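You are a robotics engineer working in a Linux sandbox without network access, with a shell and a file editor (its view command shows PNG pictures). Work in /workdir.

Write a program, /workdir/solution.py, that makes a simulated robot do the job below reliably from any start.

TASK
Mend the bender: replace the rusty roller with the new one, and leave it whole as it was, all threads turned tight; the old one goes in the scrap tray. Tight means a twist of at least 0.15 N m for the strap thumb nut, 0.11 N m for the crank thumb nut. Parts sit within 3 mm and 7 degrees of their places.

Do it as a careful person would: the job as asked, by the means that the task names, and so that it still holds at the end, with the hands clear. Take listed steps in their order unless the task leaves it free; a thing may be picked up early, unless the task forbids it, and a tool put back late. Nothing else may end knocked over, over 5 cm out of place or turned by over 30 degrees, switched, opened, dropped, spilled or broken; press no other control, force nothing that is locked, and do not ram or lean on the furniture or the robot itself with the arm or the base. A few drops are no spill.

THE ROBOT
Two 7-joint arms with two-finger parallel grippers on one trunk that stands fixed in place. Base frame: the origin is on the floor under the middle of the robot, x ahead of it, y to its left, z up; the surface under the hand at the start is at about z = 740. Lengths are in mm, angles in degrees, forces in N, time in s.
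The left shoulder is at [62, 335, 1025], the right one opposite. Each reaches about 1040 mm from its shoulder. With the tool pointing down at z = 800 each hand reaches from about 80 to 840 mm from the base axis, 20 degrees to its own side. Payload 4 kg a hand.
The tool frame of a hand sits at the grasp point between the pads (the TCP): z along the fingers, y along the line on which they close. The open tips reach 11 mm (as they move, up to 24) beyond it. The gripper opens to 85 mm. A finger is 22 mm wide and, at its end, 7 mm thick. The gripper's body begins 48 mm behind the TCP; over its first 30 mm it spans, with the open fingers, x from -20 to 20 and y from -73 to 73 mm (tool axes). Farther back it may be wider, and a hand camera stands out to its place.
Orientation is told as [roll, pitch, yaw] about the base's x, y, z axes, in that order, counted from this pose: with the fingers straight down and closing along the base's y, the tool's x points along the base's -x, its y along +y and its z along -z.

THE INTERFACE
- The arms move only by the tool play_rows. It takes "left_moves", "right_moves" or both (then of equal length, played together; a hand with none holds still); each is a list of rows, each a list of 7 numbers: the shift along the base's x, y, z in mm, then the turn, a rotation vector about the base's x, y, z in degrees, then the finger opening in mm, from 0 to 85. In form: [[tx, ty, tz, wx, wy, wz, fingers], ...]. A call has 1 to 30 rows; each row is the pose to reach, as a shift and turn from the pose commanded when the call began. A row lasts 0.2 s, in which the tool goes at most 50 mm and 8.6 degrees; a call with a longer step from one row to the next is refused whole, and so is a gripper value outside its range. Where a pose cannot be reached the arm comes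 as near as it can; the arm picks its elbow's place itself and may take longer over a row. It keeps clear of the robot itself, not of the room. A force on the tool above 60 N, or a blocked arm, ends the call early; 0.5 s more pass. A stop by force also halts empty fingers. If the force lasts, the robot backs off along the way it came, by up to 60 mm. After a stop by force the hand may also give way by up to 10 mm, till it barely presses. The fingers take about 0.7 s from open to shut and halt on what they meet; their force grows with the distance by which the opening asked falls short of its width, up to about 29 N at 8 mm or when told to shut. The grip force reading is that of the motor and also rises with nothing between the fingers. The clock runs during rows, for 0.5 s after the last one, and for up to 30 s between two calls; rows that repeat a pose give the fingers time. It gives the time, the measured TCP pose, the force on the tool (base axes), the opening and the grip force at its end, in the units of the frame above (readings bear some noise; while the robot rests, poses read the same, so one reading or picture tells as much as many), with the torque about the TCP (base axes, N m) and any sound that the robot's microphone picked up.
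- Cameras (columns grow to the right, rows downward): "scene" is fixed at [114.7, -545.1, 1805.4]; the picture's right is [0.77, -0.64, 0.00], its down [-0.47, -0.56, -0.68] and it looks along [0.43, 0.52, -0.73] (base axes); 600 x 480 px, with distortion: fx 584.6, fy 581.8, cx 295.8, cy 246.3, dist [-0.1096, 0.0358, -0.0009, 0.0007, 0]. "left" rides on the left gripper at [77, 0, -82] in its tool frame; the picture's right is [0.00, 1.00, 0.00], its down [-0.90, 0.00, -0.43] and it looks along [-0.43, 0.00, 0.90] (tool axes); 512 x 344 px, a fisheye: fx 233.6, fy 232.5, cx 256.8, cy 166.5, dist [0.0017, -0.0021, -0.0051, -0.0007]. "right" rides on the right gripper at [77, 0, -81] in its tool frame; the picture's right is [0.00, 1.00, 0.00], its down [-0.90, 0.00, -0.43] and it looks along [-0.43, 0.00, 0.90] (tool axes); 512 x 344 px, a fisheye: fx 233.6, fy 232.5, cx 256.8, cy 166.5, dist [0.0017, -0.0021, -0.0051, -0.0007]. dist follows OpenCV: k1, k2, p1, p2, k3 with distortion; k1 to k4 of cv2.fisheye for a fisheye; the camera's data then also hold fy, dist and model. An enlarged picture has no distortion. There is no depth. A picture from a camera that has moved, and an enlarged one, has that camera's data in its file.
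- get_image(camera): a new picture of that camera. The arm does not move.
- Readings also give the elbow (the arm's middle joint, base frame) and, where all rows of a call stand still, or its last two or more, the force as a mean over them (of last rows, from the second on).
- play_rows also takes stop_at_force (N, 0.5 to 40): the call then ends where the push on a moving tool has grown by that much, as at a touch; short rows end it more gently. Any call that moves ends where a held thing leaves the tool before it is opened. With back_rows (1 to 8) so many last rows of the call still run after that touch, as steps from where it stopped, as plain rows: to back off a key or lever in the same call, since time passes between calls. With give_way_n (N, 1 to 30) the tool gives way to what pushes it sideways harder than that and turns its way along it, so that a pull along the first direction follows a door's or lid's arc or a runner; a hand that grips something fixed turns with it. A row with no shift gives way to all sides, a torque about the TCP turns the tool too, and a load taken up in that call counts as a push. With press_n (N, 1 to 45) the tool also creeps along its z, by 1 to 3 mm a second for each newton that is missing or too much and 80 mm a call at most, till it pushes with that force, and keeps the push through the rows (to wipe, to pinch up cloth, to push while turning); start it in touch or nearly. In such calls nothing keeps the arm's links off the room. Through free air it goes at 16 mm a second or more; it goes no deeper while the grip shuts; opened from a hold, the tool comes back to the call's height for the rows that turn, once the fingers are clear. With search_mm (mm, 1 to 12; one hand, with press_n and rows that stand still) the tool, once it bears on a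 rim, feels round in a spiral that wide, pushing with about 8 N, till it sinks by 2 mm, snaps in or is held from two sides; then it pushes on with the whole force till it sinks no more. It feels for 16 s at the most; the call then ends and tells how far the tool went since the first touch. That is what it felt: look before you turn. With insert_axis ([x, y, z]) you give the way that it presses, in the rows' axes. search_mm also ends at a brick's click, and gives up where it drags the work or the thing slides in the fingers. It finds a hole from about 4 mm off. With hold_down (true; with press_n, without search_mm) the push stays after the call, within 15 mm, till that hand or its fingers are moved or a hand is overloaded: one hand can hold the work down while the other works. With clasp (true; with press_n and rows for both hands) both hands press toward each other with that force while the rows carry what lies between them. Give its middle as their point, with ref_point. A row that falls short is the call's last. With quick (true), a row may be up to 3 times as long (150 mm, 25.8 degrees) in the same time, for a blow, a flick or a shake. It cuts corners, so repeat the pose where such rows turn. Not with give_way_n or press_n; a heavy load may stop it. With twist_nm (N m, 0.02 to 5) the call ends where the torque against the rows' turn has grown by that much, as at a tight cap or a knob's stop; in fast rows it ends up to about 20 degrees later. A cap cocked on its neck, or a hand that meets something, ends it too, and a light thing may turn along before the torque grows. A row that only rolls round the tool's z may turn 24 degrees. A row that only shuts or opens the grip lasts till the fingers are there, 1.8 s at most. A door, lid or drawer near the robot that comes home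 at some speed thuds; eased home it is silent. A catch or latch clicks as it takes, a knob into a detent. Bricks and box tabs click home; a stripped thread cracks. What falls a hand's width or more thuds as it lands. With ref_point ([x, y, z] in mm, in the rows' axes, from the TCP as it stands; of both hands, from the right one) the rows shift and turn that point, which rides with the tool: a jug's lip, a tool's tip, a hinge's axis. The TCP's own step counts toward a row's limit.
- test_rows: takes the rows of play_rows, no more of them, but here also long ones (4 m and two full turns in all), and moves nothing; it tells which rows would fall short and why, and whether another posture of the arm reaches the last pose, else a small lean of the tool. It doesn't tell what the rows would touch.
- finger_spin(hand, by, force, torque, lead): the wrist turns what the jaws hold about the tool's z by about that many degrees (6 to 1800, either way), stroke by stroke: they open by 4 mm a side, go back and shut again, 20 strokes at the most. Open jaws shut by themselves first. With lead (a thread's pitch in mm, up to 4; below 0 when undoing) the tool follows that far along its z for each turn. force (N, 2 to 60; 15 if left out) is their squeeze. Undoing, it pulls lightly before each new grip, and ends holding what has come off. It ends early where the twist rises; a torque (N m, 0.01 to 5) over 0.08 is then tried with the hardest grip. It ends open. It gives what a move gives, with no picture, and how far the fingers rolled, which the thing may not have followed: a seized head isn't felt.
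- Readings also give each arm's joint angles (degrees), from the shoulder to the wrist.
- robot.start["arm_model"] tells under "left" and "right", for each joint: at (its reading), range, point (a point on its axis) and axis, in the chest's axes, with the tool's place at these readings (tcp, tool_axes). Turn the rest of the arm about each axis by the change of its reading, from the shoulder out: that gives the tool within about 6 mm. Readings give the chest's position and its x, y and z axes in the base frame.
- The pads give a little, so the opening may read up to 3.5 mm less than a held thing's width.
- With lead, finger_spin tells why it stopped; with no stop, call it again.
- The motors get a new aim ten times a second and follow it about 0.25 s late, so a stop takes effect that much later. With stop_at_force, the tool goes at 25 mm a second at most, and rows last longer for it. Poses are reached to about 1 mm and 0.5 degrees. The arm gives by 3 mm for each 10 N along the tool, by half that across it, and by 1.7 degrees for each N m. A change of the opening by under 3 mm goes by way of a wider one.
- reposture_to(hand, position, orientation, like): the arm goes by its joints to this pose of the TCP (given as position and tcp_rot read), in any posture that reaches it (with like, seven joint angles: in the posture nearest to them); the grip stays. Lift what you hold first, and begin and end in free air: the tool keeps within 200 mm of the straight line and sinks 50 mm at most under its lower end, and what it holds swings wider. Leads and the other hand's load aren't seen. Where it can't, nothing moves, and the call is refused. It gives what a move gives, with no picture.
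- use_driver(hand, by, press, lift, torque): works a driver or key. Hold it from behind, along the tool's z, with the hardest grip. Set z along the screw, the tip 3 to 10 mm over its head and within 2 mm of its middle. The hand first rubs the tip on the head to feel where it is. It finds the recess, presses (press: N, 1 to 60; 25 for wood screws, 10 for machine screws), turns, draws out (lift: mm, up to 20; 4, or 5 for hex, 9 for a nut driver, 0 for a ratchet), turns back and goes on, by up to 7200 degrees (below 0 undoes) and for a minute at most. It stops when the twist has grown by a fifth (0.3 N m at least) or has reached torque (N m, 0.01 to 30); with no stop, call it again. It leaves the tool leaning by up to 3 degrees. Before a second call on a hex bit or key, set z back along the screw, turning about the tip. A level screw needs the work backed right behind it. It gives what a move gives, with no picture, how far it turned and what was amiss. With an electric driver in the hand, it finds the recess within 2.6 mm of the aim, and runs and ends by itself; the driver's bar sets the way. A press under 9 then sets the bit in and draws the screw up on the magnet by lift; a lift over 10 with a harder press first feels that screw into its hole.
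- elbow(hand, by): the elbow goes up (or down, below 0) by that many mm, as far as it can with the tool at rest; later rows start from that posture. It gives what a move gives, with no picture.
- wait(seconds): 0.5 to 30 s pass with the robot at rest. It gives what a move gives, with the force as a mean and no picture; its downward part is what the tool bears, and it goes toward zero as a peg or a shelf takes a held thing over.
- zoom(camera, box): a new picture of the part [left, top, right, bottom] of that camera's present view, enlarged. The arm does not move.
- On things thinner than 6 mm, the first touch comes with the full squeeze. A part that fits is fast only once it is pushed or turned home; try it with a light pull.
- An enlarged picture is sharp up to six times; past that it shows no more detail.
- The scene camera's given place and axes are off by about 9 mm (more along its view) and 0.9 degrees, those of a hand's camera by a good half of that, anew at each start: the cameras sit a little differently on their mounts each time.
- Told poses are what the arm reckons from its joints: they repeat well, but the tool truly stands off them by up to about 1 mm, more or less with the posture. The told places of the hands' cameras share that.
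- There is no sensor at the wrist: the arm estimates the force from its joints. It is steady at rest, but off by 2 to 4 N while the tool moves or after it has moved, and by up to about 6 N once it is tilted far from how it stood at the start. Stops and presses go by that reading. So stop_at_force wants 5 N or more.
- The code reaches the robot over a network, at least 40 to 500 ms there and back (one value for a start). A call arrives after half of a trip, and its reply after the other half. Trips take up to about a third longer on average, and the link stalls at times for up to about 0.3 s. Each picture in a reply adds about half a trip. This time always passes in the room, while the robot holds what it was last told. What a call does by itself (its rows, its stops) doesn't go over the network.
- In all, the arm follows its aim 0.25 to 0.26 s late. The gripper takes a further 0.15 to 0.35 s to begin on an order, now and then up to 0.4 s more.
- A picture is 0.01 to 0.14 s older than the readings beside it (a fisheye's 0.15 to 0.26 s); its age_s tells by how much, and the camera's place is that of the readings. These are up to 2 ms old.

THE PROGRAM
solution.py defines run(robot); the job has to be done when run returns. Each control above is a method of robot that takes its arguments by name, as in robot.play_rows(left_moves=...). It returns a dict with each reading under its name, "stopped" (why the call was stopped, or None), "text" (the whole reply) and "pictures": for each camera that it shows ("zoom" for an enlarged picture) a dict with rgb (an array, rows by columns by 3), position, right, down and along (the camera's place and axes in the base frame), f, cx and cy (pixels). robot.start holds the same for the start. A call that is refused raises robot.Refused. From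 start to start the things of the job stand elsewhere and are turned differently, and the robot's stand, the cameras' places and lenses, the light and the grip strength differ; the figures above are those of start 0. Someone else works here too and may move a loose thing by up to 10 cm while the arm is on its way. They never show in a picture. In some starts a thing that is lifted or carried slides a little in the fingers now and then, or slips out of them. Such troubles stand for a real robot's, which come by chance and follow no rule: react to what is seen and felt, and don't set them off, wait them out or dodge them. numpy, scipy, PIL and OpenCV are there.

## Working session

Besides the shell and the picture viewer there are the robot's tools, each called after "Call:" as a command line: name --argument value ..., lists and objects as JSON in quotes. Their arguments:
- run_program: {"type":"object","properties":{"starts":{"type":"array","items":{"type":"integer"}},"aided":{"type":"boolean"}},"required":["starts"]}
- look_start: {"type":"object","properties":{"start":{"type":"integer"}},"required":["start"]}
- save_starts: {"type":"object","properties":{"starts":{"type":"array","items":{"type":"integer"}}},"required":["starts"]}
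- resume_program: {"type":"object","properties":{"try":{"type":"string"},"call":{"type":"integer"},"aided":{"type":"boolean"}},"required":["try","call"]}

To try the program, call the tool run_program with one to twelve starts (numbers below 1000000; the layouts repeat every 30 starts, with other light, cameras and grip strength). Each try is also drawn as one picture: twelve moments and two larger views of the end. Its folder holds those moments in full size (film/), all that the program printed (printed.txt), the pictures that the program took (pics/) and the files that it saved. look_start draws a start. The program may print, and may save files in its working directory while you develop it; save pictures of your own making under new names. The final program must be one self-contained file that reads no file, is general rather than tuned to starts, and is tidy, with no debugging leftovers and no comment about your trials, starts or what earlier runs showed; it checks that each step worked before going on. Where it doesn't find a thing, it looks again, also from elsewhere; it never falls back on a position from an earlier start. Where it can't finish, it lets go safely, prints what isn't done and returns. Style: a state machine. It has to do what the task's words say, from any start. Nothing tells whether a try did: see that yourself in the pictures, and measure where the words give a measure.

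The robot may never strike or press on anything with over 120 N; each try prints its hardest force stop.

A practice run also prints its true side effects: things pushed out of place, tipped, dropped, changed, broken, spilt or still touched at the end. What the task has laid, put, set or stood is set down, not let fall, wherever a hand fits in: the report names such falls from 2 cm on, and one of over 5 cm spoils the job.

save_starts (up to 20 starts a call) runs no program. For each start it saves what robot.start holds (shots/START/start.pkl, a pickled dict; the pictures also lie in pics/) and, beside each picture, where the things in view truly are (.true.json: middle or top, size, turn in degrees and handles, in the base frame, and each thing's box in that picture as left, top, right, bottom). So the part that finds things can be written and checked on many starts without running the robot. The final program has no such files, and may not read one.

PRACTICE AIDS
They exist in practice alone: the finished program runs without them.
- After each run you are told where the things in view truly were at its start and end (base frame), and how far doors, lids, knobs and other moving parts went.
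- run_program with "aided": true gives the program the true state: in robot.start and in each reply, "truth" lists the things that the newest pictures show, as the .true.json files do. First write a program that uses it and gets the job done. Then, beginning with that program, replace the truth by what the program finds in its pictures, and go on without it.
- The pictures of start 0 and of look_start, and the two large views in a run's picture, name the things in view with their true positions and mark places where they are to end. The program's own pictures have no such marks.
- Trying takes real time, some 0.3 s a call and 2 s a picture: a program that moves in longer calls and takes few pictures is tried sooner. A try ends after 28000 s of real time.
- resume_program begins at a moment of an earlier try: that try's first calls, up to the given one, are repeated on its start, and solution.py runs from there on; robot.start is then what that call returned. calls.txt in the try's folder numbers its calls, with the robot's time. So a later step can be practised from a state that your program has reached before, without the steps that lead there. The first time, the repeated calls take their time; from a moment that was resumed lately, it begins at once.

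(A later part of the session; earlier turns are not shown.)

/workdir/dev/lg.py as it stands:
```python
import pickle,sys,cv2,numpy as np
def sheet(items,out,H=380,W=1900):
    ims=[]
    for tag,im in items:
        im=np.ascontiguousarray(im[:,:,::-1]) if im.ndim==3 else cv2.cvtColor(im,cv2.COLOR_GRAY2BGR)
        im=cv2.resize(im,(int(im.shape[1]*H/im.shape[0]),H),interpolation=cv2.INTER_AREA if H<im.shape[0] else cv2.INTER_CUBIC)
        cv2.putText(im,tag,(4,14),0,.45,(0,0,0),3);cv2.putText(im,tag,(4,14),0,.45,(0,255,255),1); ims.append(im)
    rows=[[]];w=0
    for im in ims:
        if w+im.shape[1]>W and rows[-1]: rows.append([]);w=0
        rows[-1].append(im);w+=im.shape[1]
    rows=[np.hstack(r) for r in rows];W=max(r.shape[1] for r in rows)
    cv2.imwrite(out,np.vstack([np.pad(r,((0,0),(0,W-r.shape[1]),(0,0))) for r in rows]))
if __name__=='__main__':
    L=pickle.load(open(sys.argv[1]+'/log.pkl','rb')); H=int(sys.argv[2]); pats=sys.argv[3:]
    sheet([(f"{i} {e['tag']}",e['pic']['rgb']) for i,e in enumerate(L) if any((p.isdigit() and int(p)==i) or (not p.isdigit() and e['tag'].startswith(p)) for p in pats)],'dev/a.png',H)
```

```bash
cd /workdir; cat src/d_arm.py src/e_scene.py
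```

```text
# ---------------------------------------------------------------- the arm

class Trouble(Exception):
    """A step did not work out."""


def hand_pose(reply, side="left"):
    pose = shift(*reply[side + "_position"])
    pose[:3, :3] = Rotation.from_euler("xyz", reply[side + "_tcp_rot"], degrees=True).as_matrix()
    return pose


def row(start, end, opening):
    return [*map(float, end[:3, 3] - start[:3, 3]), *map(float, rotvec(end @ np.linalg.inv(start))), float(opening)]


class Arm:
    """The left arm: aim is the pose last commanded, pose the one last measured."""

    def __init__(self, robot):
        self.robot, start = robot, robot.start
        self.shoulder = start["chest position"] + np.dot(start["arm_model"]["left"]["point"][1], start["chest axes"])
        self.opening = 85.0
        self.read(start)
        self.aim = self.pose
        self.lens = start["pictures"]["left"]
        self.mount = np.linalg.inv(self.pose) @ told_camera(self.lens)

    def read(self, reply):
        self.pose, self.stopped = hand_pose(reply), reply["stopped"]
        self.width, self.torque = reply["left_grip_width"], reply["left_torque"][2]

    def natural_yaw(self, T):
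        """The yaw at which the last joint is at its middle: the camera is on the far side."""
        dx, dy = T[:2, 3] - self.shoulder[:2]
        return 180 + math.degrees(math.atan2(dy, dx))

    def twist(self, T):
        return wrap(yaw_of(T) - self.natural_yaw(T) - 65) + 65

    def facing(self, T, twist=0.0, lean=0.0):
        """The hand at T's place; a lean above 0 lifts the camera."""
        return shift(*T[:3, 3]) @ turn("z", self.natural_yaw(T) + twist) @ turn("y", lean)

    def path(self, start, end, step=45.0):
        """Poses a row apart; the hand never turns through the last joint's stop."""
        ends = []
        for T in (start, end):
            yaw = self.natural_yaw(T) + self.twist(T)
            ends.append(np.r_[T[:3, 3], rotvec(T @ turn("z", -yaw)), yaw])
        change = ends[1] - ends[0]
        count = max(np.linalg.norm(change[:3]) / step, (np.linalg.norm(change[3:6]) + abs(change[6])) / 8)
        return [small_motion(q) @ turn("z", q[6]) for q in np.linspace(*ends, 2 + int(count))[1:]]

    def send(self, rows, end, **options):
        self.read(self.robot.play_rows(left_moves=rows, **options))
        self.aim, self.opening = self.pose if self.stopped else end, rows[-1][6]
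        if self.stopped and not options:
            raise Trouble(f"the arm was stopped ({self.stopped})")

    def play(self, poses, opening=None, **options):
        opening = self.opening if opening is None else opening
        for first in range(0, len(poses), 20):
            batch = poses[first:first + 20]
            self.send([row(self.aim, T, opening) for T in batch], batch[-1], **options)
            if self.stopped:
                break

    def go(self, *corners, opening=None):
        """Moves through free air and comes to rest."""
        poses = [self.aim]
        for corner in corners:
            if not np.allclose(corner, poses[-1], atol=1e-3):
                poses += self.path(poses[-1], corner)
        self.play(poses[1:] + poses[-1:], opening)

    def home_in(self, target):
        """Comes down on target in short steps that take out the arm's error without reversing its joints."""
        for height, gain in ((6, 1.0), (3, 0.7), (0, 0.6)):
            error = np.array(row(self.aim, self.pose, 0)[:6])
            self.aim = moved(self.aim, gain * error)
            self.play(self.path(self.aim, raised(target, height)))

    def feel(self, target, force):
        """Moves slowly toward target till something resists; tells whether something did."""
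        self.play(self.path(self.aim, target, step=5.0), stop_at_force=force)
        return bool(self.stopped)

    def feel_for_hole(self):
        self.send([[0.0] * 7] * 2, self.aim, press_n=8, search_mm=4, insert_axis=[0, 0, -1])
        self.aim = self.pose

    def set_fingers(self, opening):
        self.play([self.aim], opening)

    def roll(self, angle, rise=0.0, step=24.0, opening=None, **options):
        """Turns the upright hand about its own axis; the fingers go to opening first."""
        rows = [] if opening is None else [[0.0] * 6 + [float(opening)]]
        opening = self.opening if opening is None else opening
        shares = np.linspace(0, 1, 1 + math.ceil(abs(angle) / step))[1:]
        rows += [[0.0, 0.0, float(rise * k), 0.0, 0.0, float(angle * k), float(opening)] for k in shares]
        self.send(rows, raised(self.aim, rise) @ turn("z", angle), **options)

    def straighten(self, target):
        """Goes to target with the elbow upright and the last joint at its middle."""
        swing = 180 - self.natural_yaw(target)
        angles = Rotation.from_matrix(target[:3, :3]).as_euler("xyz", degrees=True)
        self.read(self.robot.reposture_to(hand="left", position=target[:3, 3].tolist(), orientation=angles.tolist(),
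                                          like=[float(swing), 40, 0, 80, 0, 60, 0]))
        self.aim = self.pose
        if self.stopped:
            raise Trouble(f"the arm was stopped ({self.stopped})")

    def picture(self, points=None):
        """The camera's whole view, or an enlargement of the part of it that holds the points."""
        if points is None:
            return self.robot.get_image(camera="left")["pictures"]["left"]
        pixels = View(self.lens, self.pose, self.mount).project(points)
        size = np.array(self.lens["rgb"].shape[1::-1])
        half = np.clip(np.ptp(pixels, axis=0).max() / 2 + 14, 44, 150)
        middle = np.clip((pixels.min(0) + pixels.max(0)) / 2, half, size - half)
        box = [int(v) for v in (*(middle - half), *(middle + half))]
        return self.robot.zoom(camera="left", box=box)["pictures"]["zoom"]


def park_right_arm(robot):
    """Takes the right hand out of the way, turning its last joint away from the stop."""
    start = hand_pose(robot.start, "right")
    way = np.array([350, -340, 1100]) - start[:3, 3]
    yaw = -math.copysign(40, robot.start["right_joint angles"][6])
    shares = np.linspace(0, 1, 7 + int(np.linalg.norm(way) / 45))[1:]
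    robot.play_rows(right_moves=[[*map(float, way * k), 0, 0, float(yaw * k), 85] for k in shares])


# ---------------------------------------------------------------- the bench

FINE = 2, 1.5, 1, 0.7, 0.5, 0.5     # shrinking reaches of a fit
GOOD_FIT = 0.6                      # share of an outline that has to lie on edges
FRONT, BACK, WALL = 210, 100, 385   # from the spindle to the bench's front edge, the things behind, the left wall
LOOKOUTS = (-40, 30), (-20, 200), (-20, -170), (-130, 150), (-130, -120)


class Scene:
    """What is known of the things on the bench, the looking that finds it out, and the ways among them."""

    def __init__(self, arm):
        self.arm = arm
        self.bender, self.tray = Thing("bender", FRAME, ON_BENDER), Thing("scrap tray", TRAY)
        self.old = Thing("rusty roller", RUSTY_ROLLER, ON_BENDER, shift(z=32), 110)
        self.new = Thing("new roller", BRASS_ROLLER, LOOSE, shift(z=32), 110)
        self.crank = Thing("crank", CRANK, ON_BENDER, shift(z=84) @ turn("z", 180), 110)
        self.upper = [
            Thing("top strap", STRAP, ON_BENDER, shift(z=54) @ turn("z", 90), 110),
            Thing("right strap thumb nut", BLACK_NUT, ON_BENDER, shift(0, -58, 62), 72, pitch=1.0, tight=0.15),
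            Thing("left strap thumb nut", BLACK_NUT, ON_BENDER, shift(0, 58, 62), 72, pitch=1.0, tight=0.15),
            self.crank,
            Thing("crank thumb nut", RED_NUT, ON_BENDER, shift(z=98), 110, pitch=1.25, tight=0.11)]
        self.things = [self.bender, self.tray, self.old, self.new, *self.upper]
        self.held, self.grip = None, np.eye(4)
        self.overview = None

    def seat(self, part):
        return self.bender.pose @ part.seat

    def set_bender(self, pose):
        self.bender.pose = pose
        for part in (self.old, *self.upper):
            part.pose = self.seat(part)

    def standing(self, but=None):
        return [t for t in self.things if t.pose is not None and t is not but and t is not self.held]

    def others(self, but=None):
        return [(t.shape.solids, t.pose) for t in self.standing(but)]

    def cloud(self, but=None):
        return np.vstack([apply(t.pose, t.shape.points) for t in self.standing(but)])

    # ---- ways

    def effort(self, hand, opening, cloud):
        """How awkward a pose of the hand is; infinite where it is out of reach or touches something."""
        arm, (x, y) = self.arm, self.bender.pose[:2, 3]
        wrist, twist = apply(hand, (0, 0, WRIST)) - arm.shoulder, arm.twist(hand)
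        elbow = arm.shoulder[1] + 0.35 * wrist[1] - 1.7 * twist
        if not (REACH[0] < np.linalg.norm(wrist) < REACH[1] and -90 < twist < 215 and elbow < y + WALL - 70):
            return math.inf
        body, local = apply(hand, corners(HAND_BODY)), apply(np.linalg.inv(hand), cloud)
        behind = max(x + BACK, hand[0, 3] + 30) + 0.65 * (body[:, 2] - BENCH) - body[:, 0]
        gap = min(behind.min(), (y + WALL - body[:, 1]).min(), (body[:, 2] - BENCH).min(),
                  *(box.distance(local) for box in finger_boxes(opening) + HAND_BODY))
        if gap < 1.0:
            return math.inf
        return max(twist, -2.5 * twist) / 150 + tilt_of(hand) / 8 + 25 / gap

    def easiest(self, hands, opening, but=None):
        """The least awkward of the hand's poses, with its effort."""
        cloud = self.cloud(but)
        return min(((self.effort(hand, opening, cloud), hand) for hand in hands), key=lambda entry: entry[0])

    def travel(self, target, opening=None):
        """Goes to target, as high on the way as the hand and its load need to clear all things."""
        arm, cloud = self.arm, self.cloud()
        arm.aim = arm.pose
        boxes = finger_boxes(arm.width if self.held else max(arm.width, opening or 0)) + HAND_BODY
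        if self.held:
            load = apply(self.grip, self.held.shape.points)
            boxes.append(Box(load.min(0), load.max(0)))
        for height in np.arange(BENCH, BENCH + 330, 6):
            ends = [raised(T, max(0, height - T[2, 3])) for T in (arm.pose, target)]
            way = [ends[0], *arm.path(*ends, step=15)]
            if (all(apply(T, corners(boxes))[:, 2].min() > BENCH + 58 for T in way)
                    and all(box.distance(apply(np.linalg.inv(T), cloud)) > 10 for T in way for box in boxes)):
                break
        if opening is not None and not np.allclose(ends[0], arm.pose):
            arm.go(ends[0])
        arm.go(*ends, target, opening=opening)

    def holds(self, part):
        """For each lean of the hand, the easiest way to grip a part where it lies: (effort, hand)."""
        shape, T = part.shape, part.pose
        contact = apply(T, shape.contact)
        yaws = np.arange(0, 360, 15) if not shape.period else yaw_of(T) + np.arange(0, 360, shape.period)
        for lean in (0, 10, 20, 30, -15):
            room = shape.contact[2] - shape.floor - 11 * abs(math.sin(math.radians(lean)))
            depth = min(shape.depth, room / math.cos(math.radians(lean)))
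            yield self.easiest([shift(*contact) @ turn("z", yaw) @ turn("y", lean) @ shift(z=TIP - depth)
                                for yaw in yaws], shape.width + 16, but=part)

    def hands_for(self, shape, pose, grip, twists=range(-60, 181, 30)):
        """The poses of the hand that bring a shape, held in grip, to pose or to one that looks the same."""
        hand = pose @ np.linalg.inv(grip)
        if shape.period:
            angles = np.arange(0, 360, shape.period)
        else:
            angles = np.array(twists) - self.arm.twist(hand)
        return [moved(pose, [0, 0, 0, 0, 0, angle]) @ np.linalg.inv(grip) for angle in angles]

    def seating(self, part, grip):
        """The hand's pose that puts a part on its seat, or a nut on the start of its thread: (effort, hand)."""
        seat = raised(self.seat(part), TURNS * part.pitch)
        if part is self.crank:
            seat = seat @ turn("z", CRANK_DRAG)
        if tilt_of(grip) > (9 if part.pitch else 36):
            return math.inf, None
        if part.pitch:
            return 0.0, self.hands_for(part.shape, seat, grip, [TWIST[1]])[0]
        return self.easiest(self.hands_for(part.shape, seat, grip), part.shape.width + 12, but=part)

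    def scrapping(self, grip):
        """The hand's pose that sets the rusty roller down in the tray: (effort, hand)."""
        toward = self.arm.shoulder[:2] - self.tray.pose[:2, 3]
        options = []
        for nearer in (0, 15):
            spot = shift(*(self.tray.pose[:2, 3] + nearer * toward / np.linalg.norm(toward)), BENCH + 4)
            effort, hand = self.easiest(self.hands_for(self.old.shape, spot, grip), 30, but=self.old)
            options.append((effort + nearer / 20, hand))
        return min(options, key=lambda entry: entry[0])

    def parking(self):
        """The hand's pose that sets its load down on a bare spot near the bender: (effort, hand)."""
        shape, (x, y) = self.held.shape, self.bender.pose[:2, 3]
        things, options = cKDTree(self.cloud()[:, :2]), []
        clutter = np.linalg.norm(self.overview.edge_field(4.0), axis=2)
        yaws = {0: [0], 180: [0, 90], 360: [180, 210, 240]}[shape.period]
        for dx, dy, yaw in grid(range(-160, 61, 15), range(-140, 271, 15), yaws):
            pose = shift(x + dx, y + dy, BENCH) @ turn("z", yaw) @ shape.rests[0]
            points = apply(pose, shape.points)
            room = things.query(points[:, :2])[0].min()
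            border = min(points[:, 0].min() - x + FRONT, x + BACK - points[:, 0].max(),
                         y + WALL - 60 - points[:, 1].max())
            if room > 28 and border > 30:
                busy = sample(clutter, self.overview.project(apply(pose, shape.outside))).mean()
                options.append((math.hypot(dx, dy) / 70 + 70 / room + 70 / border + 5 * busy, pose))
        choices = [(math.inf, None)]
        for cost, pose in sorted(options, key=lambda entry: entry[0])[:40]:
            effort, hand = self.easiest(self.hands_for(shape, pose, self.grip, (0, 45, 90, 180)), shape.width + 16)
            choices.append((cost + effort, hand))
        return min(choices, key=lambda entry: entry[0])

    # ---- looking

    def view(self, thing=None, pose=None, margin=10):
        """A picture from where the hand is: all of it, or an enlargement of a thing at pose."""
        arm = self.arm
        in_hand = [(finger_boxes(arm.width, 1.0), arm.pose)]
        if self.held:
            in_hand.append((self.held.shape.solids, arm.pose @ self.grip))
        if thing is None:
            return View(arm.picture(), arm.pose, arm.mount, in_hand)
        points = apply(pose, thing.shape.points)
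        return View(arm.picture(np.vstack([points + margin * way for way in (*np.eye(3), *-np.eye(3))])),
                    arm.pose, arm.mount, in_hand)

    def look_from(self, x, y):
        """Takes the overview from high above a place."""
        arm, place = self.arm, shift(x, y, BENCH + 325)
        while np.linalg.norm(apply(arm.facing(place, lean=12), (0, 0, WRIST)) - arm.shoulder) > REACH[1]:
            place = shift(x=-10) @ place
        if arm.pose[2, 3] < BENCH + 230:
            arm.go(raised(arm.aim, BENCH + 230 - arm.pose[2, 3]))
        arm.straighten(arm.facing(place, lean=12))
        arm.go(opening=85)
        self.overview = self.view()

    def refine(self, thing, guess, view, half, rise=0):
        """A thing's pose within half of guess and up to rise above it, with the share of its outline that is met."""
        shape, others = thing.shape, self.others(thing)
        turns = bool(shape.period) or abs(guess[2, 2]) < 0.9
        motions = grid(span(half, 1.5), span(half, 1.5), np.arange(rise + 1), [0], [0], span(12 * turns, 2.5))
        marks = rate_poses(view, shape.solids, guess, motions, 2.0, others)
        level = 4 if half else 0.2
        return fit_pose([view], shape.solids, moved(guess, motions[marks.argmax()]),
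                        [level, level, 4 * bool(rise), 0, 0, 4 * turns], FINE, others)

    def look_closely(self, thing, guess):
        """Looks at guess from above; where the thing is there, notes its pose and tells so."""
        middle = shift(*apply(guess, thing.shape.points).mean(0))
        effort, hand = self.easiest([self.arm.facing(middle, twist, lean) @ shift(37, 0, 138)
                                     for twist in (0, 45, 90) for lean in (0, 12, 25, 38)], 85)
        if effort == math.inf:
            return False
        self.travel(hand)
        pose, met = self.refine(thing, guess, self.view(thing, guess, 14), 15)
        if met > GOOD_FIT:
            thing.pose = pose
        return met > GOOD_FIT

    def seems_there(self, thing):
        """Whether the overview shows a thing about where it was."""
        if thing.pose is None:
            return False
        motions = level_motions(6, 2)
        edges = rate_poses(self.overview, thing.shape.solids, thing.pose, motions, 3.0, self.others(thing))
        pose = moved(thing.pose, motions[edges.argmax()])
        return edges.max() * colour_mark(self.overview, thing.shape, pose[None])[0] > 0.2

    def search(self, thing):
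        """Finds a thing anew: where it was, else among what the lookouts show. Tells whether it did."""
        if thing.pose is not None and self.look_closely(thing, thing.pose):
            return True
        thing.pose, (x, y) = None, self.bender.pose[:2, 3]
        spots = grid(x + np.arange(-FRONT, 300, 5), y + np.arange(-440, WALL, 5), [BENCH])
        known = [apply(t.pose, t.shape.points)[:, :2] for t in self.standing(thing)]
        spots = spots[cKDTree(np.vstack(known)).query(spots[:, :2])[0] > 6]
        for dx, dy in LOOKOUTS:
            self.look_from(x + dx, y + dy)
            for mark, guess in likely_poses(self.overview, thing.shape, spots, self.others(thing))[:3]:
                if mark > 0.15 and self.look_closely(thing, guess):
                    return True
        return False

    def measure_grip(self):
        """Looks how the load now lies in the fingers; tells whether it could be made out."""
        arm, shape = self.arm, self.held.shape
        points = apply(arm.pose @ self.grip, shape.points)
        picture = arm.picture(np.vstack([points + (0, 0, 5), points - (0, 0, 5)]))
        view = View(picture, np.eye(4), arm.mount, [(finger_boxes(arm.width, 1.0), np.eye(4))])
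        ray = apply(self.grip, shape.contact) - view.eye
        ray = ray * (1, 0, 1) / np.linalg.norm(ray)
        slides = grid(span(9, 0.6), span(10, 2))
        fits = []
        for depth in (0, -2.5, 2.5, -5, 5, 8):
            motions = np.c_[depth * ray + slides[:, :1] * np.cross(ray, (0, 1, 0)), slides[:, 1:] * (0, 1, 0)]
            marks = rate_poses(view, shape.solids, self.grip, motions, 1.0) - 0.012 * np.abs(slides[:, 1])
            grip, met = fit_pose([view], shape.solids, moved(self.grip, motions[marks.argmax()]),
                                 [3, 0.5, 3, 0.5, 4 if shape.period else 1, 0.5], FINE[1:])
            fits.append((met - 0.005 * np.linalg.norm(row(self.grip, grip, 0)), grip))
        met, grip = max(fits, key=lambda entry: entry[0])
        if met > GOOD_FIT:
            self.grip = grip
        return met > GOOD_FIT


def between_pads(shape, grip):
    """A part's pose in the hand once the pads have pushed it to their middle and square to them."""
    x, _, z = apply(grip, shape.contact)
    pitch = math.degrees(math.atan2(grip[0, 2], grip[2, 2]))
    flip = 180 * (shape.period > 0 and grip[1, 1] < 0)
    return shift(x, 0, z) @ turn("y", pitch) @ turn("z", flip) @ shift(*-shape.contact)
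```

```bash
cd /workdir; cat src/f_job.py; cat dev/hooks.py; cat dev/ov.py; ls runs
```

```text
# ---------------------------------------------------------------- the job

STROKE = TWIST[1] - TWIST[0]
PATIENCE = 7        # mishaps with one thing after which the job is given up


class Job:
    """The state machine: each state is a method that gives the next one, or None at the end."""

    def __init__(self, robot):
        self.robot, self.arm = robot, Arm(robot)
        self.scene = Scene(self.arm)
        self.part = self.scene.bender

    def begin(self):
        park_right_arm(self.robot)
        return self.find_bender

    def find_bender(self):
        scene = self.scene
        spots = grid(np.arange(300, 800, 8), np.arange(-150, 450, 8), [BENCH])
        for x, y in ((500, 180), (600, 100), (420, 250), (480, -50))[scene.bender.mishaps % 4:]:
            scene.look_from(x, y)
            for mark, pose in likely_poses(scene.overview, FRAME, spots)[:1]:
                if mark > 0.12:
                    scene.set_bender(pose)
                    return self.calibrate
        raise Trouble("the bender is not to be seen")

    def calibrate(self):
        """Sees the bender from four sides, which gives both its place and the camera's place on the hand."""
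        scene, arm, views = self.scene, self.arm, []
        for twist, aside, height in ((-40, 60, 200), (-40, 0, 170), (140, 0, 170), (140, 60, 200)):
            scene.travel(arm.facing(raised(scene.bender.pose, height), twist) @ shift(aside))
            views.append(scene.view(scene.bender, scene.bender.pose, 0))
        marks = [scene.bender] + [part for part in scene.upper if part is not scene.crank]
        motions, rows, shifts = level_motions(21, 1.5), [0.15 * np.eye(3, 5)], [np.zeros(3)]
        for view in views:
            rating = sum(rate_poses(view, t.shape.solids, t.pose, motions, 2.0, scene.others(t)) for t in marks)
            ray = raised(scene.bender.pose, 70)[:3, 3] - view.eye
            across = np.eye(3) - np.outer(ray, ray) / (ray @ ray)
            rows.append(across @ np.c_[-view.pose[:3, :3], np.eye(3, 2)])
            shifts.append(across @ motions[rating.argmax(), :3])
        rough = np.linalg.lstsq(np.vstack(rows), np.concatenate(shifts), rcond=None)[0]
        mount, bender = arm.mount @ shift(*rough[:3]), shift(*rough[3:]) @ scene.bender.pose

        def place(q):
            scene.set_bender(bender @ shift(*q[6:8]) @ turn("z", q[8]))
            for view in views:
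                view.pose = view.hand @ mount @ small_motion(q)
            return [(view, t.shape.solids, t.pose, scene.others(t) + view.in_hand) for view in views for t in marks]

        q, met = fit_edges(place, [8, 8, 8, 1, 1, 1, 10, 10, 5], (4, 3) + FINE)
        place(q)
        if met < GOOD_FIT - 0.1:
            raise Trouble("the bender could not be made out")
        arm.mount = mount @ small_motion(q)
        pose, met = scene.refine(scene.crank, scene.crank.pose, views[-1], 0)
        if met > GOOD_FIT:
            scene.crank.seat = shift(z=scene.crank.seat[2, 3]) @ turn("z", yaw_of(pose) - yaw_of(scene.bender.pose))
        self.calibrated = True
        return self.plan

    calibrated = False

    def plan(self):
        """Chooses the part to work on: down to the rusty roller, then up from the new one."""
        scene = self.scene
        if scene.old.where == ON_BENDER:
            self.part = next(p for p in (*scene.upper[::-1], scene.old) if p.where == ON_BENDER)
        else:
            self.part = next((p for p in (scene.old, scene.new, *scene.upper) if not p.checked), None)
        return self.survey if self.part else self.inspect

    def survey(self):
        """Makes sure where the loose things are."""
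        scene, part = self.scene, self.part
        scene.look_from(*(scene.bender.pose[:2, 3] + LOOKOUTS[0]))
        for thing in [t for t in scene.things if t.where == LOOSE and not scene.seems_there(t)]:
            if not scene.search(thing):
                self.part = thing
                raise Trouble(f"the {thing.name} is not to be seen")
        if part.where == ON_BENDER and part.pitch:
            return self.unscrew if scene.old.where == ON_BENDER else self.tighten
        if part.where == ON_BENDER and scene.old.where != ON_BENDER:
            return self.check_seat
        return self.take

    def destination(self, grip):
        """The state that brings the part, held in grip, to its end, and how awkward that is."""
        scene = self.scene
        if self.part is scene.old:
            return self.scrap, scene.scrapping(grip)[0]
        if scene.old.where == ON_BENDER:
            return self.park, 0.0
        return self.put_on, scene.seating(self.part, grip)[0]

    def take(self):
        scene, arm, part = self.scene, self.arm, self.part
        shape = part.shape
        if not scene.look_closely(part, part.pose):
            raise Trouble(f"the {part.name} is not where it was")
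        options = []
        for effort, hand in scene.holds(part):
            if effort < math.inf:
                onward = self.destination(between_pads(shape, np.linalg.inv(hand) @ part.pose))[1]
                options.append((effort + min(onward, 40), hand))
        if not options:
            raise Trouble(f"the hand cannot get at the {part.name}")
        hand = min(options, key=lambda entry: entry[0])[1]
        scene.travel(raised(hand, 36), shape.width + 16)
        pose, met = scene.refine(part, part.pose, scene.view(part, part.pose), 6)
        if met < GOOD_FIT - 0.1 or apart(pose, part.pose) > 3:
            raise Trouble(f"the {part.name} is not where it was")
        self.close_on(hand)
        self.take_up()
        return self.lift

    def close_on(self, hand):
        arm, part = self.arm, self.part
        arm.home_in(raised(hand, 18))
        if arm.feel(hand, 8) and arm.pose[2, 3] > hand[2, 3] + 2.5:
            raise Trouble(f"the fingers met something above the {part.name}")
        arm.set_fingers(0)
        if abs(arm.width - part.shape.width) > 4.5:
            raise Trouble(f"the fingers missed the {part.name}")

    def take_up(self):
        scene, part = self.scene, self.part
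        scene.held, scene.grip = part, between_pads(part.shape, np.linalg.inv(self.arm.pose) @ part.pose)

    def check_load(self):
        if self.arm.width < self.part.shape.width - 5:
            raise Trouble(f"the {self.part.name} slipped out of the fingers")

    def lift(self):
        """Draws the part off its pin, or up from the bench."""
        scene, arm, part = self.scene, self.arm, self.part
        on_pin = apart(part.pose, scene.seat(part)) < 5
        top = raised(arm.aim, BENCH + part.pin + 8 - part.pose[2, 3] if on_pin else 15)
        for _ in range(4):
            stuck = arm.feel(shift(*arm.aim[:2, 3], top[2, 3]) @ shift(*-top[:3, 3]) @ top, 14)
            self.check_load()
            if not stuck:
                part.where = IN_HAND
                state, effort = self.destination(scene.grip) if part is not scene.old else (self.scrap, 0)
                return state if effort < math.inf else self.park
        self.let_go()
        raise Trouble(f"the {part.name} is stuck")

    def let_go(self, where=None):
        scene, arm = self.scene, self.arm
        part, scene.held = scene.held, None
        part.pose, part.where = arm.pose @ scene.grip, where or part.where
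        arm.set_fingers(arm.width + 14)

    def set_down(self, hand, where):
        """Lowers the load till it rests, and lets go."""
        arm, scene = self.arm, self.scene
        self.check_load()
        arm.go(raised(hand, 14))
        for force in (5, 8):
            touched = arm.feel(raised(hand, -7), force)
            self.check_load()
            if touched and arm.pose[2, 3] < hand[2, 3] + 9:
                part, pose = scene.held, hand @ scene.grip
                self.let_go(where)
                part.pose = pose
                arm.go(raised(arm.aim, 40))
                return
        raise Trouble(f"the {self.part.name} did not come to rest")

    def park(self):
        scene = self.scene
        effort, hand = scene.parking()
        if effort == math.inf:
            raise Trouble(f"there is no room to put the {self.part.name} down")
        scene.travel(raised(hand, 30))
        self.set_down(hand, LOOSE)
        return self.plan

    def scrap(self):
        """Sets the rusty roller down in the tray."""
        scene, tray = self.scene, self.scene.tray
        if not scene.look_closely(tray, tray.pose):
            return self.park
        effort, hand = scene.scrapping(scene.grip)
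        if effort == math.inf:
            return self.park
        scene.travel(raised(hand, 55))
        pose, met = scene.refine(tray, tray.pose, scene.view(tray, tray.pose), 9)
        if met < GOOD_FIT - 0.15 or apart(pose, tray.pose) > 6:
            raise Trouble("the scrap tray is not where it was")
        self.set_down(hand, IN_TRAY)
        return self.check_scrap

    def check_scrap(self):
        scene, old = self.scene, self.scene.old
        old.checked = (scene.look_closely(old, old.pose) and scene.look_closely(scene.tray, scene.tray.pose)
                       and np.abs(apply(np.linalg.inv(scene.tray.pose), old.pose[:3, 3])[:2]).max() < 45)
        if not old.checked:
            old.where = LOOSE
            raise Trouble("the rusty roller is not in the tray")
        return self.plan

    def put_on(self):
        """Brings the part over its pin and down on its seat, or a nut to the start of its thread."""
        scene, arm, part = self.scene, self.arm, self.part
        entry = part.pin - part.seat[2, 3] - TURNS * part.pitch
        scene.travel(raised(scene.seating(part, scene.grip)[1], entry + 22))
        self.check_load()
        if not scene.measure_grip():
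            raise Trouble(f"the {part.name} lies oddly in the fingers")
        effort, hand = scene.seating(part, scene.grip)
        if effort == math.inf:
            raise Trouble(f"the {part.name} has turned in the fingers")
        arm.go(raised(hand, entry + 18))
        arm.home_in(raised(hand, entry + 5))
        if not self.push_home(hand):
            arm.feel_for_hole()
            self.check_load()
            if part.pitch:
                hand = shift(*(arm.pose[:2, 3] - hand[:2, 3])) @ hand
                arm.go(raised(arm.aim, 18))
                arm.home_in(raised(hand, entry + 5))
            if not self.push_home(hand):
                raise Trouble(f"the {part.name} does not go on")
        if part.pitch:
            return self.start_thread
        self.let_go(ON_BENDER)
        return self.check_seat

    def push_home(self, hand):
        """Lowers the load straight down, a little harder where it catches; tells whether it came to hand's height."""
        arm = self.arm
        for force in (6, 10):
            arm.feel(raised(arm.aim, hand[2, 3] - 5 - arm.aim[2, 3]), force)
            self.check_load()
            if arm.pose[2, 3] < hand[2, 3] + 1.8:
                return True
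        return False

    def comes_up(self, rise):
        """Pulls lightly at what the fingers hold; where that is fast, the hand goes back."""
        arm = self.arm
        aim, height = arm.aim, arm.pose[2, 3]
        arm.play([raised(aim, rise)])
        if arm.pose[2, 3] > height + 2.3:
            return True
        arm.play([aim])
        return False

    def start_thread(self):
        """Gives the nut its first stroke, about its own axis, and tries whether the thread has taken."""
        scene, arm, nut = self.scene, self.arm, self.part
        start, lead = arm.aim @ scene.grip, nut.pitch * 240 / 360
        arm.play([moved(start, [0, 0, -(lead + 1) * k, 0, 0, -240 * k]) @ np.linalg.inv(scene.grip)
                  for k in np.linspace(0, 1, 31)[1:]])
        self.check_load()
        if self.comes_up(6):
            raise Trouble(f"the {nut.name} did not take the thread")
        self.let_go(ON_BENDER)
        nut.pose = raised(scene.seat(nut), TURNS * nut.pitch - lead)
        return self.tighten

    def nut_hand(self, twist):
        shape = self.part.shape
        return self.arm.facing(raised(self.part.pose, shape.contact[2] + TIP - shape.depth), twist)

    def reach_nut(self, twist):
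        hand = self.nut_hand(twist)
        self.scene.travel(raised(hand, 36), self.part.shape.width + 13)
        self.close_on(hand)

    def wind(self, turns):
        """Follows the nut's height for so many turns (above 0 undoes); gives by how much it changed."""
        nut, seat = self.part, self.scene.seat(self.part)
        before = nut.pose[2, 3] - seat[2, 3]
        after = np.clip(before + turns * nut.pitch, 0, (TURNS + 0.3) * nut.pitch)
        nut.pose = raised(seat, after)
        return after - before

    def turns_left(self):
        return (self.part.pose[2, 3] - self.scene.seat(self.part)[2, 3]) / self.part.pitch

    def unscrew(self):
        arm, nut = self.arm, self.part
        self.reach_nut(TWIST[0])
        for _ in range(14):
            arm.roll(STROKE, self.wind(STROKE / 360), opening=0)
            if self.turns_left() > TURNS - 1 and self.comes_up(3.5):
                nut.pose = raised(nut.pose, 3)
                self.take_up()
                return self.lift
            arm.roll(-STROKE, opening=nut.shape.width + 10)
        raise Trouble(f"the {nut.name} does not come off")

    def tighten(self):
        """Turns the nut down stroke by stroke till it stands against a twist well above the one asked for."""
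        arm, nut = self.arm, self.part
        wide = nut.shape.width + 10
        self.reach_nut(TWIST[1])
        for _ in range(14):
            if self.turns_left() < 0.01 or arm.stopped:
                arm.roll(-40, step=8, opening=0)
                held = arm.torque
                arm.set_fingers(wide)
                self.twist_felt = abs(held - arm.torque)
                if self.twist_felt > nut.tight + 0.08:
                    nut.pose = self.scene.seat(nut)
                    return self.check_seat
            angle = arm.twist(arm.aim) - TWIST[0]
            arm.roll(-angle, self.wind(-angle / 360), opening=0, twist_nm=0.35)
            halted = arm.stopped
            if halted:
                arm.set_fingers(wide)
                arm.go(self.nut_hand(arm.twist(arm.pose)))
            arm.roll(TWIST[1] - arm.twist(arm.aim), opening=wide)
            arm.stopped = halted
        raise Trouble(f"the {nut.name} does not come tight")

    def check_seat(self):
        """Looks whether the part is down on its seat."""
        scene, arm, part = self.scene, self.arm, self.part
        seat = scene.seat(part)
        scene.travel(arm.facing(raised(seat, 105), 60 * (part.mishaps % 3)) @ shift(10), 85)
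        pose, met = scene.refine(part, seat, scene.view(part, seat), 0, rise=16)
        if met < GOOD_FIT - 0.1:
            part.where, part.pose = LOOSE, seat
            raise Trouble(f"the {part.name} is not on the bender")
        if pose[2, 3] > seat[2, 3] + 2.5:
            part.where, part.pose = ON_BENDER if part.pitch else LOOSE, pose
            raise Trouble(f"the {part.name} is not down on its seat")
        part.pose, part.checked = seat, True
        return self.plan

    def inspect(self):
        scene = self.scene
        scene.look_closely(scene.crank, scene.seat(scene.crank))
        scene.look_from(*(scene.bender.pose[:2, 3] + LOOKOUTS[0]))
        print("The bender is mended.")
        return None

    def recover(self, trouble):
        """Gets the hand clear after a mishap and chooses how to go on."""
        scene, arm = self.scene, self.arm
        print(f"Mishap: {trouble}.")
        self.part = self.part or scene.bender
        self.part.mishaps += 1
        return self.give_up if self.part.mishaps > PATIENCE + 2 else self.get_clear

    def get_clear(self):
        scene, arm = self.scene, self.arm
        arm.aim = arm.pose
        if not scene.held:
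            arm.set_fingers(min(85, arm.width + 14))
        arm.feel(raised(arm.aim, np.clip(BENCH + 190 - arm.pose[2, 3], 0, 110)), 20)
        if scene.held and arm.width < scene.held.shape.width - 5:
            scene.held.where, scene.held.pose, scene.held = LOOSE, None, None
        if scene.held:
            return self.park
        if self.part.mishaps >= PATIENCE:
            return self.give_up
        return self.plan if self.calibrated else self.find_bender

    def give_up(self):
        scene = self.scene
        undone = [p.name for p in (scene.old, scene.new, *scene.upper) if not p.checked]
        print("Not done: " + ", ".join(undone) + ".")
        return None


def run(robot):
    job = Job(robot)
    state = job.begin
    while state:
        try:
            state = state()
        except (Trouble, robot.Refused) as trouble:
            state = job.recover(trouble)


# ======== dev hooks
import pickle, time, traceback
LOG = []; CUR = {'truth': [], 't': 0, 'job': None, 'calls': 0}
NAMES = {'crank': 'bender crank', 'left strap thumb nut': 'strap thumb nut', 'right strap thumb nut': 'strap thumb nut', 'bender': 'guide roller'}
def R1(v, n=1): return str(np.round(np.asarray(v, float), n).tolist()).replace(' ', '')
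class Proxy:
    def __init__(s, r): s.r = r; s.start = r.start; s.Refused = r.Refused
    def __getattr__(s, n):
        f = getattr(s.r, n)
        def g(**k):
            o = f(**k); CUR['calls'] += 1
            if 't' in o: CUR['t'] = o['t']; CUR['o'] = {a: b for a, b in o.items() if a.startswith('left')}
            if 'left_elbow' in o: CUR['elbow'] = max(CUR.get('elbow', 0), o['left_elbow'][1])
            if o.get('truth') and n in ('zoom', 'get_image'): CUR['truth'] = o['truth']
            if n in ('zoom', 'get_image'):
                p = dict(list(o['pictures'].values())[0]); p['rgb'] = cv2.imencode('.png', p['rgb'])[1]
                j = CUR['job']
                LOG.append(dict(pic=p, hand=j.arm.pose, mount=j.arm.mount, width=j.arm.width, truth=o.get('truth'), state=CUR.get('state'), part=j.part and j.part.name, t=CUR['t'], grip=j.scene.grip, held=j.scene.held and j.scene.held.name, poses={t.name: t.pose for t in j.scene.things}))
            extra = [l for l in o['text'].split('\n') if l and not l.startswith(('left', 'right', 'chest', 't:', 'stops so'))] if 't' in o else []
            if extra and not ('stop_at_force' in k and 'left the' not in o['text']): print('      !', CUR['calls'], n, '; '.join(extra)[:170])
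            return o
        return g
def verr(thing, pose):
    ts = [t for t in CUR['truth'] if t['name'] == NAMES.get(thing.name, thing.name) and 'centre' in t]
    if not ts or thing.name == 'bender': return ''
    p = apply(pose, thing.shape.points); c = apply(pose, (thing.shape.points.min(0) + thing.shape.points.max(0)) / 2)
    if thing.name == 'crank': c = apply(pose, (29.5, 0, 20))
    t = min(ts, key=lambda t: np.linalg.norm(c - t['centre']))
    y = f" dyaw {wrap(yaw_of(pose) - t['yaw'], thing.shape.period):.1f}" if thing.shape.period else ''
    return f"err {R1(c - t['centre'])}{y} tilt {t['tilt']}"
def hook(cls, name):
    def deco(f):
        orig = getattr(cls, name)
        def g(self, *a, **k): return f(orig, self, *a, **k)
        g.__name__ = name; setattr(cls, name, g)
    return deco
@hook(Scene, 'refine')
def _(orig, s, thing, guess, view, half, rise=0, **k):
    pose, met = orig(s, thing, guess, view, half, rise, **k); LOG[-1].update(fit=(thing.name, guess, pose, met))
    print(f'    see#{len(LOG)-1} {thing.name} met {met:.2f} at {R1(pose[:3,3])} yaw {yaw_of(pose):.1f} tilt {tilt_of(pose):.0f}', verr(thing, pose)); return pose, met
@hook(Scene, 'measure_grip')
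def _(orig, s):
    g = s.grip; ok = orig(s); LOG[-1].update(fit=(s.held.name, s.arm.pose @ g, s.arm.pose @ s.grip, ok))
    print(f'    hand#{len(LOG)-1} {s.held.name} ok {ok} slid {R1(row(g, s.grip, 0)[:6])} yaw {yaw_of(s.arm.pose):.0f}', verr(s.held, s.arm.pose @ s.grip)); return ok
@hook(Scene, 'search')
def _(orig, s, thing):
    print('    search', thing.name); return orig(s, thing)
@hook(Job, 'push_home')
def _(orig, s, hand):
    ok = orig(s, hand); print(f'    push {ok} off {R1(s.arm.pose[:3,3] - hand[:3,3])} F {CUR["o"]["left_ft_force"]}'); return ok
@hook(Arm, 'feel_for_hole')
def _(orig, s):
    a = s.pose; orig(s); print('    spiral', R1(s.pose[:3, 3] - a[:3, 3]))
_likely = likely_poses
def likely_poses(view, shape, spots, *a, **k):
    f = _likely(view, shape, spots, *a, **k); print(f'    likely#{len(LOG)-1}', [(round(float(m), 2), R1(p[:3, 3], 0), round(tilt_of(p))) for m, p in f[:3]]); return f
def make_job(robot): job = Job(robot); return job, job.begin
def run(robot):
    robot = Proxy(robot); job, state = make_job(robot); CUR['job'] = job
    try:
        while state:
            CUR['state'] = state.__name__; t0 = time.process_time()
            if state.__name__ != 'plan': print(f"{CUR['t']:.0f}s c{CUR['calls']} {state.__name__} {job.part and job.part.name}")
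            try:
                name = state.__name__; state = state()
                if name == 'calibrate': print('    bender', R1(job.scene.bender.pose[:3, 3]), round(yaw_of(job.scene.bender.pose), 2), 'mount', R1(job.arm.mount[:3, 3]), verr(job.scene.upper[-1], job.scene.upper[-1].pose))
                if name == 'tighten': print('    twist felt', round(job.twist_felt, 2))
            except (Trouble, robot.Refused) as trouble:
                state = job.recover(trouble)
    except Exception:
        print(traceback.format_exc())
    finally:
        print('END t', CUR['t'], 'calls', CUR['calls'], 'elbow', CUR.get('elbow'), 'cpu', round(time.process_time()))
        pickle.dump(LOG, open('log.pkl', 'wb'))
import time,pickle,sys
exec(open('/workdir/dev/sol.py').read())
sys.path.insert(0,'/workdir/dev')
from lg import sheet
SH={'crank':CRANK,'top strap':STRAP,'scrap tray':TRAY,'new roller':BRASS_ROLLER,'rusty roller':RUSTY_ROLLER,'crank thumb nut':RED_NUT,'left strap thumb nut':BLACK_NUT,'right strap thumb nut':BLACK_NUT,'bender':FRAME}
def load(run):
    L=pickle.load(open(f'/workdir/runs/{run}/log.pkl','rb'))
    return L
def getview(e,held=True):
    p=dict(e['pic']); p['rgb']=cv2.imdecode(p['rgb'],1); ih=[(finger_boxes(e['width'],1.0),e['hand'])]
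    if held and e['held'] and not ('fit' in e and e['fit'][0]==e['held']): ih.append((SH[e['held']].solids,e['hand']@e['grip']))
    return View(p,e['hand'],e['mount'],ih)
def others(e,name): return [(SH[n].solids,T) for n,T in e['poses'].items() if T is not None and n!=name and n!=e['held']]
def overlay(e,pose=None,name=None,k=3,crop=True,solids=None):
    v=getview(e); im=cv2.resize(v.rgb,None,fx=k,fy=k,interpolation=cv2.INTER_CUBIC)
    if 'fit' not in e and pose is None: return v.rgb
    name=name or e['fit'][0]; T=e['fit'][2] if pose is None else pose
    p,t=outline(solids or SH[name].solids,T,v.eye,1.0,others(e,name)+list(v.in_hand)); u,n=v.normals(apply(T,p),t@T[:3,:3].T)
    sc=v.scale(T[:3,3]); off,w=v.nearest_edges(u,n,0.5*sc); ok=(np.abs(off)<max(.45*sc,1))*w
    for a,o in zip(u,ok): cv2.circle(im,tuple(int(round(x)) for x in np.clip((a+.5)*k-.5,-9,9999)),2,(0,255,0) if o>.5 else (255,0,255),-1)
    if crop:
        a=np.maximum(u.min(0)*k-30,0).astype(int); b=(u.max(0)*k+30).astype(int); im=im[a[1]:b[1],a[0]:b[0]]
    return im
if __name__=='__main__':
    L=load(sys.argv[1]); H=int(sys.argv[2])
    sheet([(i,overlay(L[abs(int(i))],crop=int(i)>0)) for i in sys.argv[3:]],'/workdir/dev/a.png',H)
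002_start1
004_start1
005_start1
006_start1
007_start1
008_start1
009_start1
009_start9
010_start1
011_start1
012_start1
012_start4
012_start5
012_start9
013_start0
013_start9
```

```bash
cd /workdir; ls runs/013_start9 runs/013_start9/film | head -40; cat runs/013_start9/printed.txt | cut -c1-170 | head -170
```

```text
runs/013_start9:
calls.txt
film
film.png
log.pkl
pics
printed.txt
solution.py

runs/013_start9/film:
00_0s.png
01_46s.png
02_71s.png
03_123s.png
04_181s.png
05_231s.png
06_324s.png
07_408s.png
08_563s.png
09_780s.png
10_865s.png
11_980s.png
0s c0 begin bender
3s c1 find_bender bender
    likely#0 [(0.64, '[444.0,152.0,740.0]', 0), (0.45, '[408.0,152.0,740.0]', 0), (0.33, '[378.0,152.0,740.0]', 0)]
12s c4 calibrate bender
    see#4 crank met 0.64 at [445.9,160.6,824.0] yaw 179.8 tilt 0 err [0.4,0.7,1.0] dyaw -0.2 tilt 1
    bender [445.9,160.4,740.0] 0.3 mount [-77.2,-5.0,81.6] err [0.0,0.4,-0.5] tilt 0
29s c13 survey crank thumb nut
    search scrap tray
    likely#6 [(0.93, '[483.0,-49.0,740.0]', 0), (0.83, '[484.0,-47.0,740.0]', 0), (0.82, '[481.0,-48.0,740.0]', 0)]
    see#7 scrap tray met 0.89 at [481.1,-48.6,740.0] yaw 7.0 tilt 0 err [1.1,1.4,0.0] dyaw 0.0 tilt 0
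    search new roller
    likely#8 [(0.72, '[304.0,299.0,740.0]', 0), (0.29, '[309.0,292.0,740.0]', 0), (0.1, '[644.0,215.0,740.0]', 0)]
    see#9 new roller met 0.91 at [301.5,299.1,740.0] yaw 0.0 tilt 0 err [-0.4,0.1,-0.7] tilt 0
54s c28 unscrew crank thumb nut
139s c54 lift crank thumb nut
140s c55 park crank thumb nut
152s c61 survey crank
160s c65 take crank
    see#11 crank met 0.76 at [444.7,161.2,824.0] yaw -176.7 tilt 0 err [-0.8,0.5,1.0] dyaw 0.3 tilt 3
    see#12 crank met 0.80 at [445.3,160.7,824.0] yaw -177.1 tilt 0 err [-0.1,0.2,1.0] dyaw -0.1 tilt 3
169s c74 lift crank
171s c75 park crank
179s c80 survey left strap thumb nut
189s c84 unscrew left strap thumb nut
273s c110 lift left strap thumb nut
274s c111 park left strap thumb nut
286s c117 survey right strap thumb nut
294s c121 unscrew right strap thumb nut
379s c147 lift right strap thumb nut
380s c148 park right strap thumb nut
392s c154 survey top strap
    search crank thumb nut
    see#16 crank thumb nut met 0.06 at [431.4,395.6,740.0] yaw -173.2 tilt 0 err [67.3,30.6,0.5] tilt 0
    likely#17 [(0.92, '[366.0,363.0,740.0]', 0), (0.49, '[303.0,296.0,740.0]', 0), (0.2, '[670.0,183.0,740.0]', 0)]
    see#18 crank thumb nut met 0.95 at [364.0,365.4,740.0] yaw 0.0 tilt 0 err [0.1,0.4,0.5] tilt 0
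408s c166 take top strap
    see#19 top strap met 0.72 at [445.8,160.4,794.0] yaw 90.4 tilt 0 err [-0.2,0.4,0.1] dyaw 0.4 tilt 0
    see#20 top strap met 0.87 at [445.8,160.1,794.0] yaw 90.1 tilt 0 err [-0.2,0.1,0.1] dyaw 0.1 tilt 0
420s c175 lift top strap
423s c176 park top strap
431s c181 survey rusty roller
439s c185 take rusty roller
    see#22 rusty roller met 0.87 at [445.9,160.2,772.0] yaw 0.3 tilt 0 err [0.0,0.2,-0.7] tilt 0
    see#23 rusty roller met 0.90 at [445.7,160.1,772.0] yaw 0.3 tilt 0 err [-0.2,0.1,-0.7] tilt 0
448s c194 lift rusty roller
452s c195 scrap rusty roller
    see#24 scrap tray met 0.90 at [481.1,-50.7,740.0] yaw 7.3 tilt 0 err [1.1,-0.7,0.0] dyaw 0.3 tilt 0
    see#25 scrap tray met 0.68 at [482.1,-47.9,740.0] yaw 7.2 tilt 0 err [2.1,2.1,0.0] dyaw 0.2 tilt 0
461s c203 check_scrap rusty roller
    see#26 rusty roller met 0.89 at [480.9,-50.1,744.0] yaw 137.5 tilt 0 err [-0.2,-0.0,-0.7] tilt 0
    see#27 scrap tray met 0.93 at [481.3,-48.2,740.0] yaw 7.2 tilt 0 err [1.3,1.8,0.0] dyaw 0.2 tilt 0
464s c207 survey new roller
469s c211 take new roller
    see#29 new roller met 0.95 at [301.6,298.9,740.0] yaw 0.0 tilt 0 err [-0.2,-0.1,-0.7] tilt 0
    see#30 new roller met 0.95 at [301.5,299.0,740.0] yaw 0.0 tilt 0 err [-0.4,-0.0,-0.7] tilt 0
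481s c220 lift new roller
482s c221 put_on new roller
    hand#31 new roller ok True slid [-0.2,0.1,0.1,0.1,-0.1,0.0] yaw 156 err [-0.1,0.3,-0.6] tilt 0
    push True off [0.1,-0.3,0.1] F [-0.5, 0.1, 1.3]
496s c229 check_seat new roller
    see#32 new roller met 0.95 at [445.9,160.2,771.8] yaw 0.3 tilt 0 err [0.0,0.2,-0.9] tilt 0
499s c232 survey top strap
503s c236 take top strap
    see#34 top strap met 0.74 at [480.6,380.8,740.0] yaw 89.8 tilt 0 err [-0.4,-0.2,0.1] dyaw -0.2 tilt 0
    see#35 top strap met 0.90 at [480.6,380.2,740.0] yaw 89.7 tilt 0 err [-0.4,-0.8,0.1] dyaw -0.3 tilt 0
514s c245 lift top strap
516s c246 put_on top strap
    hand#36 top strap ok True slid [0.8,0.3,-0.9,-0.0,-0.6,0.1] yaw -90 err [-0.7,-0.3,-1.1] dyaw 0.1 tilt 0
    push True off [-0.2,-0.1,-1.4] F [0.1, -0.6, 1.2]
527s c254 check_seat top strap
    see#37 top strap met 0.85 at [445.8,160.3,794.4] yaw 90.4 tilt 0 err [-0.2,0.3,0.5] dyaw 0.4 tilt 0
532s c257 survey right strap thumb nut
536s c261 take right strap thumb nut
    see#39 right strap thumb nut met 0.98 at [392.4,320.2,740.0] yaw 177.4 tilt 0 err [0.2,-0.8,0.5] tilt 0
    see#40 right strap thumb nut met 0.95 at [392.1,320.3,740.0] yaw 177.4 tilt 0 err [-0.1,-0.7,0.5] tilt 0
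548s c270 lift right strap thumb nut
550s c271 put_on right strap thumb nut
    hand#41 right strap thumb nut ok True slid [-0.2,0.0,-0.5,-0.0,0.5,0.0] yaw -31 err [0.1,-0.1,-1.2] tilt 1
    push True off [0.4,-0.6,-0.7] F [-0.1, 0.3, 1.7]
558s c278 start_thread right strap thumb nut
569s c283 tighten right strap thumb nut
      ! 306 play_rows stopped in row 11 (left hand): the torque grew by the amount asked; the commanded pose is now the measured one
    twist felt 0.58
660s c311 check_seat right strap thumb nut
    see#42 right strap thumb nut met 0.91 at [446.1,102.3,802.4] yaw 0.3 tilt 0 err [0.3,0.3,0.9] tilt 0
666s c314 survey left strap thumb nut
672s c318 take left strap thumb nut
    see#44 left strap thumb nut met 0.98 at [317.3,214.2,740.0] yaw 154.8 tilt 0 err [0.1,0.3,0.5] tilt 0
    see#45 left strap thumb nut met 0.94 at [317.1,214.5,740.0] yaw 154.8 tilt 0 err [-0.1,0.5,0.5] tilt 0
682s c327 lift left strap thumb nut
684s c328 put_on left strap thumb nut
    hand#46 left strap thumb nut ok True slid [1.1,0.1,-1.1,-0.0,0.4,0.0] yaw -17 err [1.2,0.3,-1.1] tilt 0
    push True off [0.9,-0.5,-1.2] F [0.3, 0.2, 0.3]
695s c336 start_thread left strap thumb nut
705s c341 tighten left strap thumb nut
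      ! 364 play_rows stopped in row 12 (left hand): the torque grew by the amount asked; the commanded pose is now the measured one
    twist felt 0.51
795s c369 check_seat left strap thumb nut
    see#47 left strap thumb nut met 0.95 at [445.5,218.3,802.3] yaw 0.3 tilt 0 err [-0.3,0.3,0.8] tilt 0
799s c371 survey crank
806s c375 take crank
    see#49 crank met 0.59 at [316.1,140.3,740.6] yaw -119.5 tilt 3 err [0.1,-0.3,0.0] dyaw 0.5 tilt 3
Mishap: the crank is not where it was.
808s c377 get_clear crank
811s c379 survey crank
815s c383 take crank
    see#51 crank met 0.66 at [316.2,140.5,740.6] yaw -118.6 tilt 3 err [0.6,-0.3,0.0] dyaw 1.4 tilt 3
    see#52 crank met 0.82 at [315.9,140.3,740.6] yaw -119.7 tilt 3 err [-0.2,-0.2,0.0] dyaw 0.3 tilt 3
827s c392 lift crank
828s c393 put_on crank
    hand#53 crank ok True slid [0.6,-0.1,-0.3,-0.1,-0.2,0.1] yaw -177 err [-1.1,0.4,-0.5] dyaw -0.3 tilt 1
    push True off [-0.0,0.1,-0.5] F [0.3, 0.9, 0.6]
838s c401 check_seat crank
    see#54 crank met 0.67 at [445.9,160.4,825.4] yaw -177.5 tilt 0 err [0.4,0.1,3.4] dyaw 0.5 tilt 4
840s c403 survey crank thumb nut
846s c407 take crank thumb nut
    see#56 crank thumb nut met 0.95 at [363.8,365.4,740.0] yaw 0.0 tilt 0 err [-0.1,0.4,0.5] tilt 0
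    see#57 crank thumb nut met 0.90 at [364.1,365.5,740.0] yaw 0.0 tilt 0 err [0.3,0.5,0.5] tilt 0
856s c416 lift crank thumb nut
857s c417 put_on crank thumb nut
    hand#58 crank thumb nut ok True slid [0.2,0.1,-0.4,-0.0,0.7,0.0] yaw -24 err [0.1,-0.1,-1.0] tilt 1
    push True off [0.0,-0.2,-0.3] F [0.7, -0.1, 1.4]
868s c425 start_thread crank thumb nut
877s c430 tighten crank thumb nut
      ! 453 play_rows stopped in row 10 (left hand): the torque grew by the amount asked; the commanded pose is now the measured one
    twist felt 0.66
966s c458 check_seat crank thumb nut
    see#59 crank thumb nut met 0.96 at [445.8,160.3,838.4] yaw 0.3 tilt 0 err [-0.0,0.3,-0.1] tilt 0
972s c461 inspect None
    see#60 crank met 0.85 at [444.0,160.6,824.0] yaw 174.4 tilt 0 err [-2.4,0.4,0.0] dyaw 0.4 tilt 1
The bender is mended.
END t 979.9 calls 466 elbow 486.0 cpu 28
```

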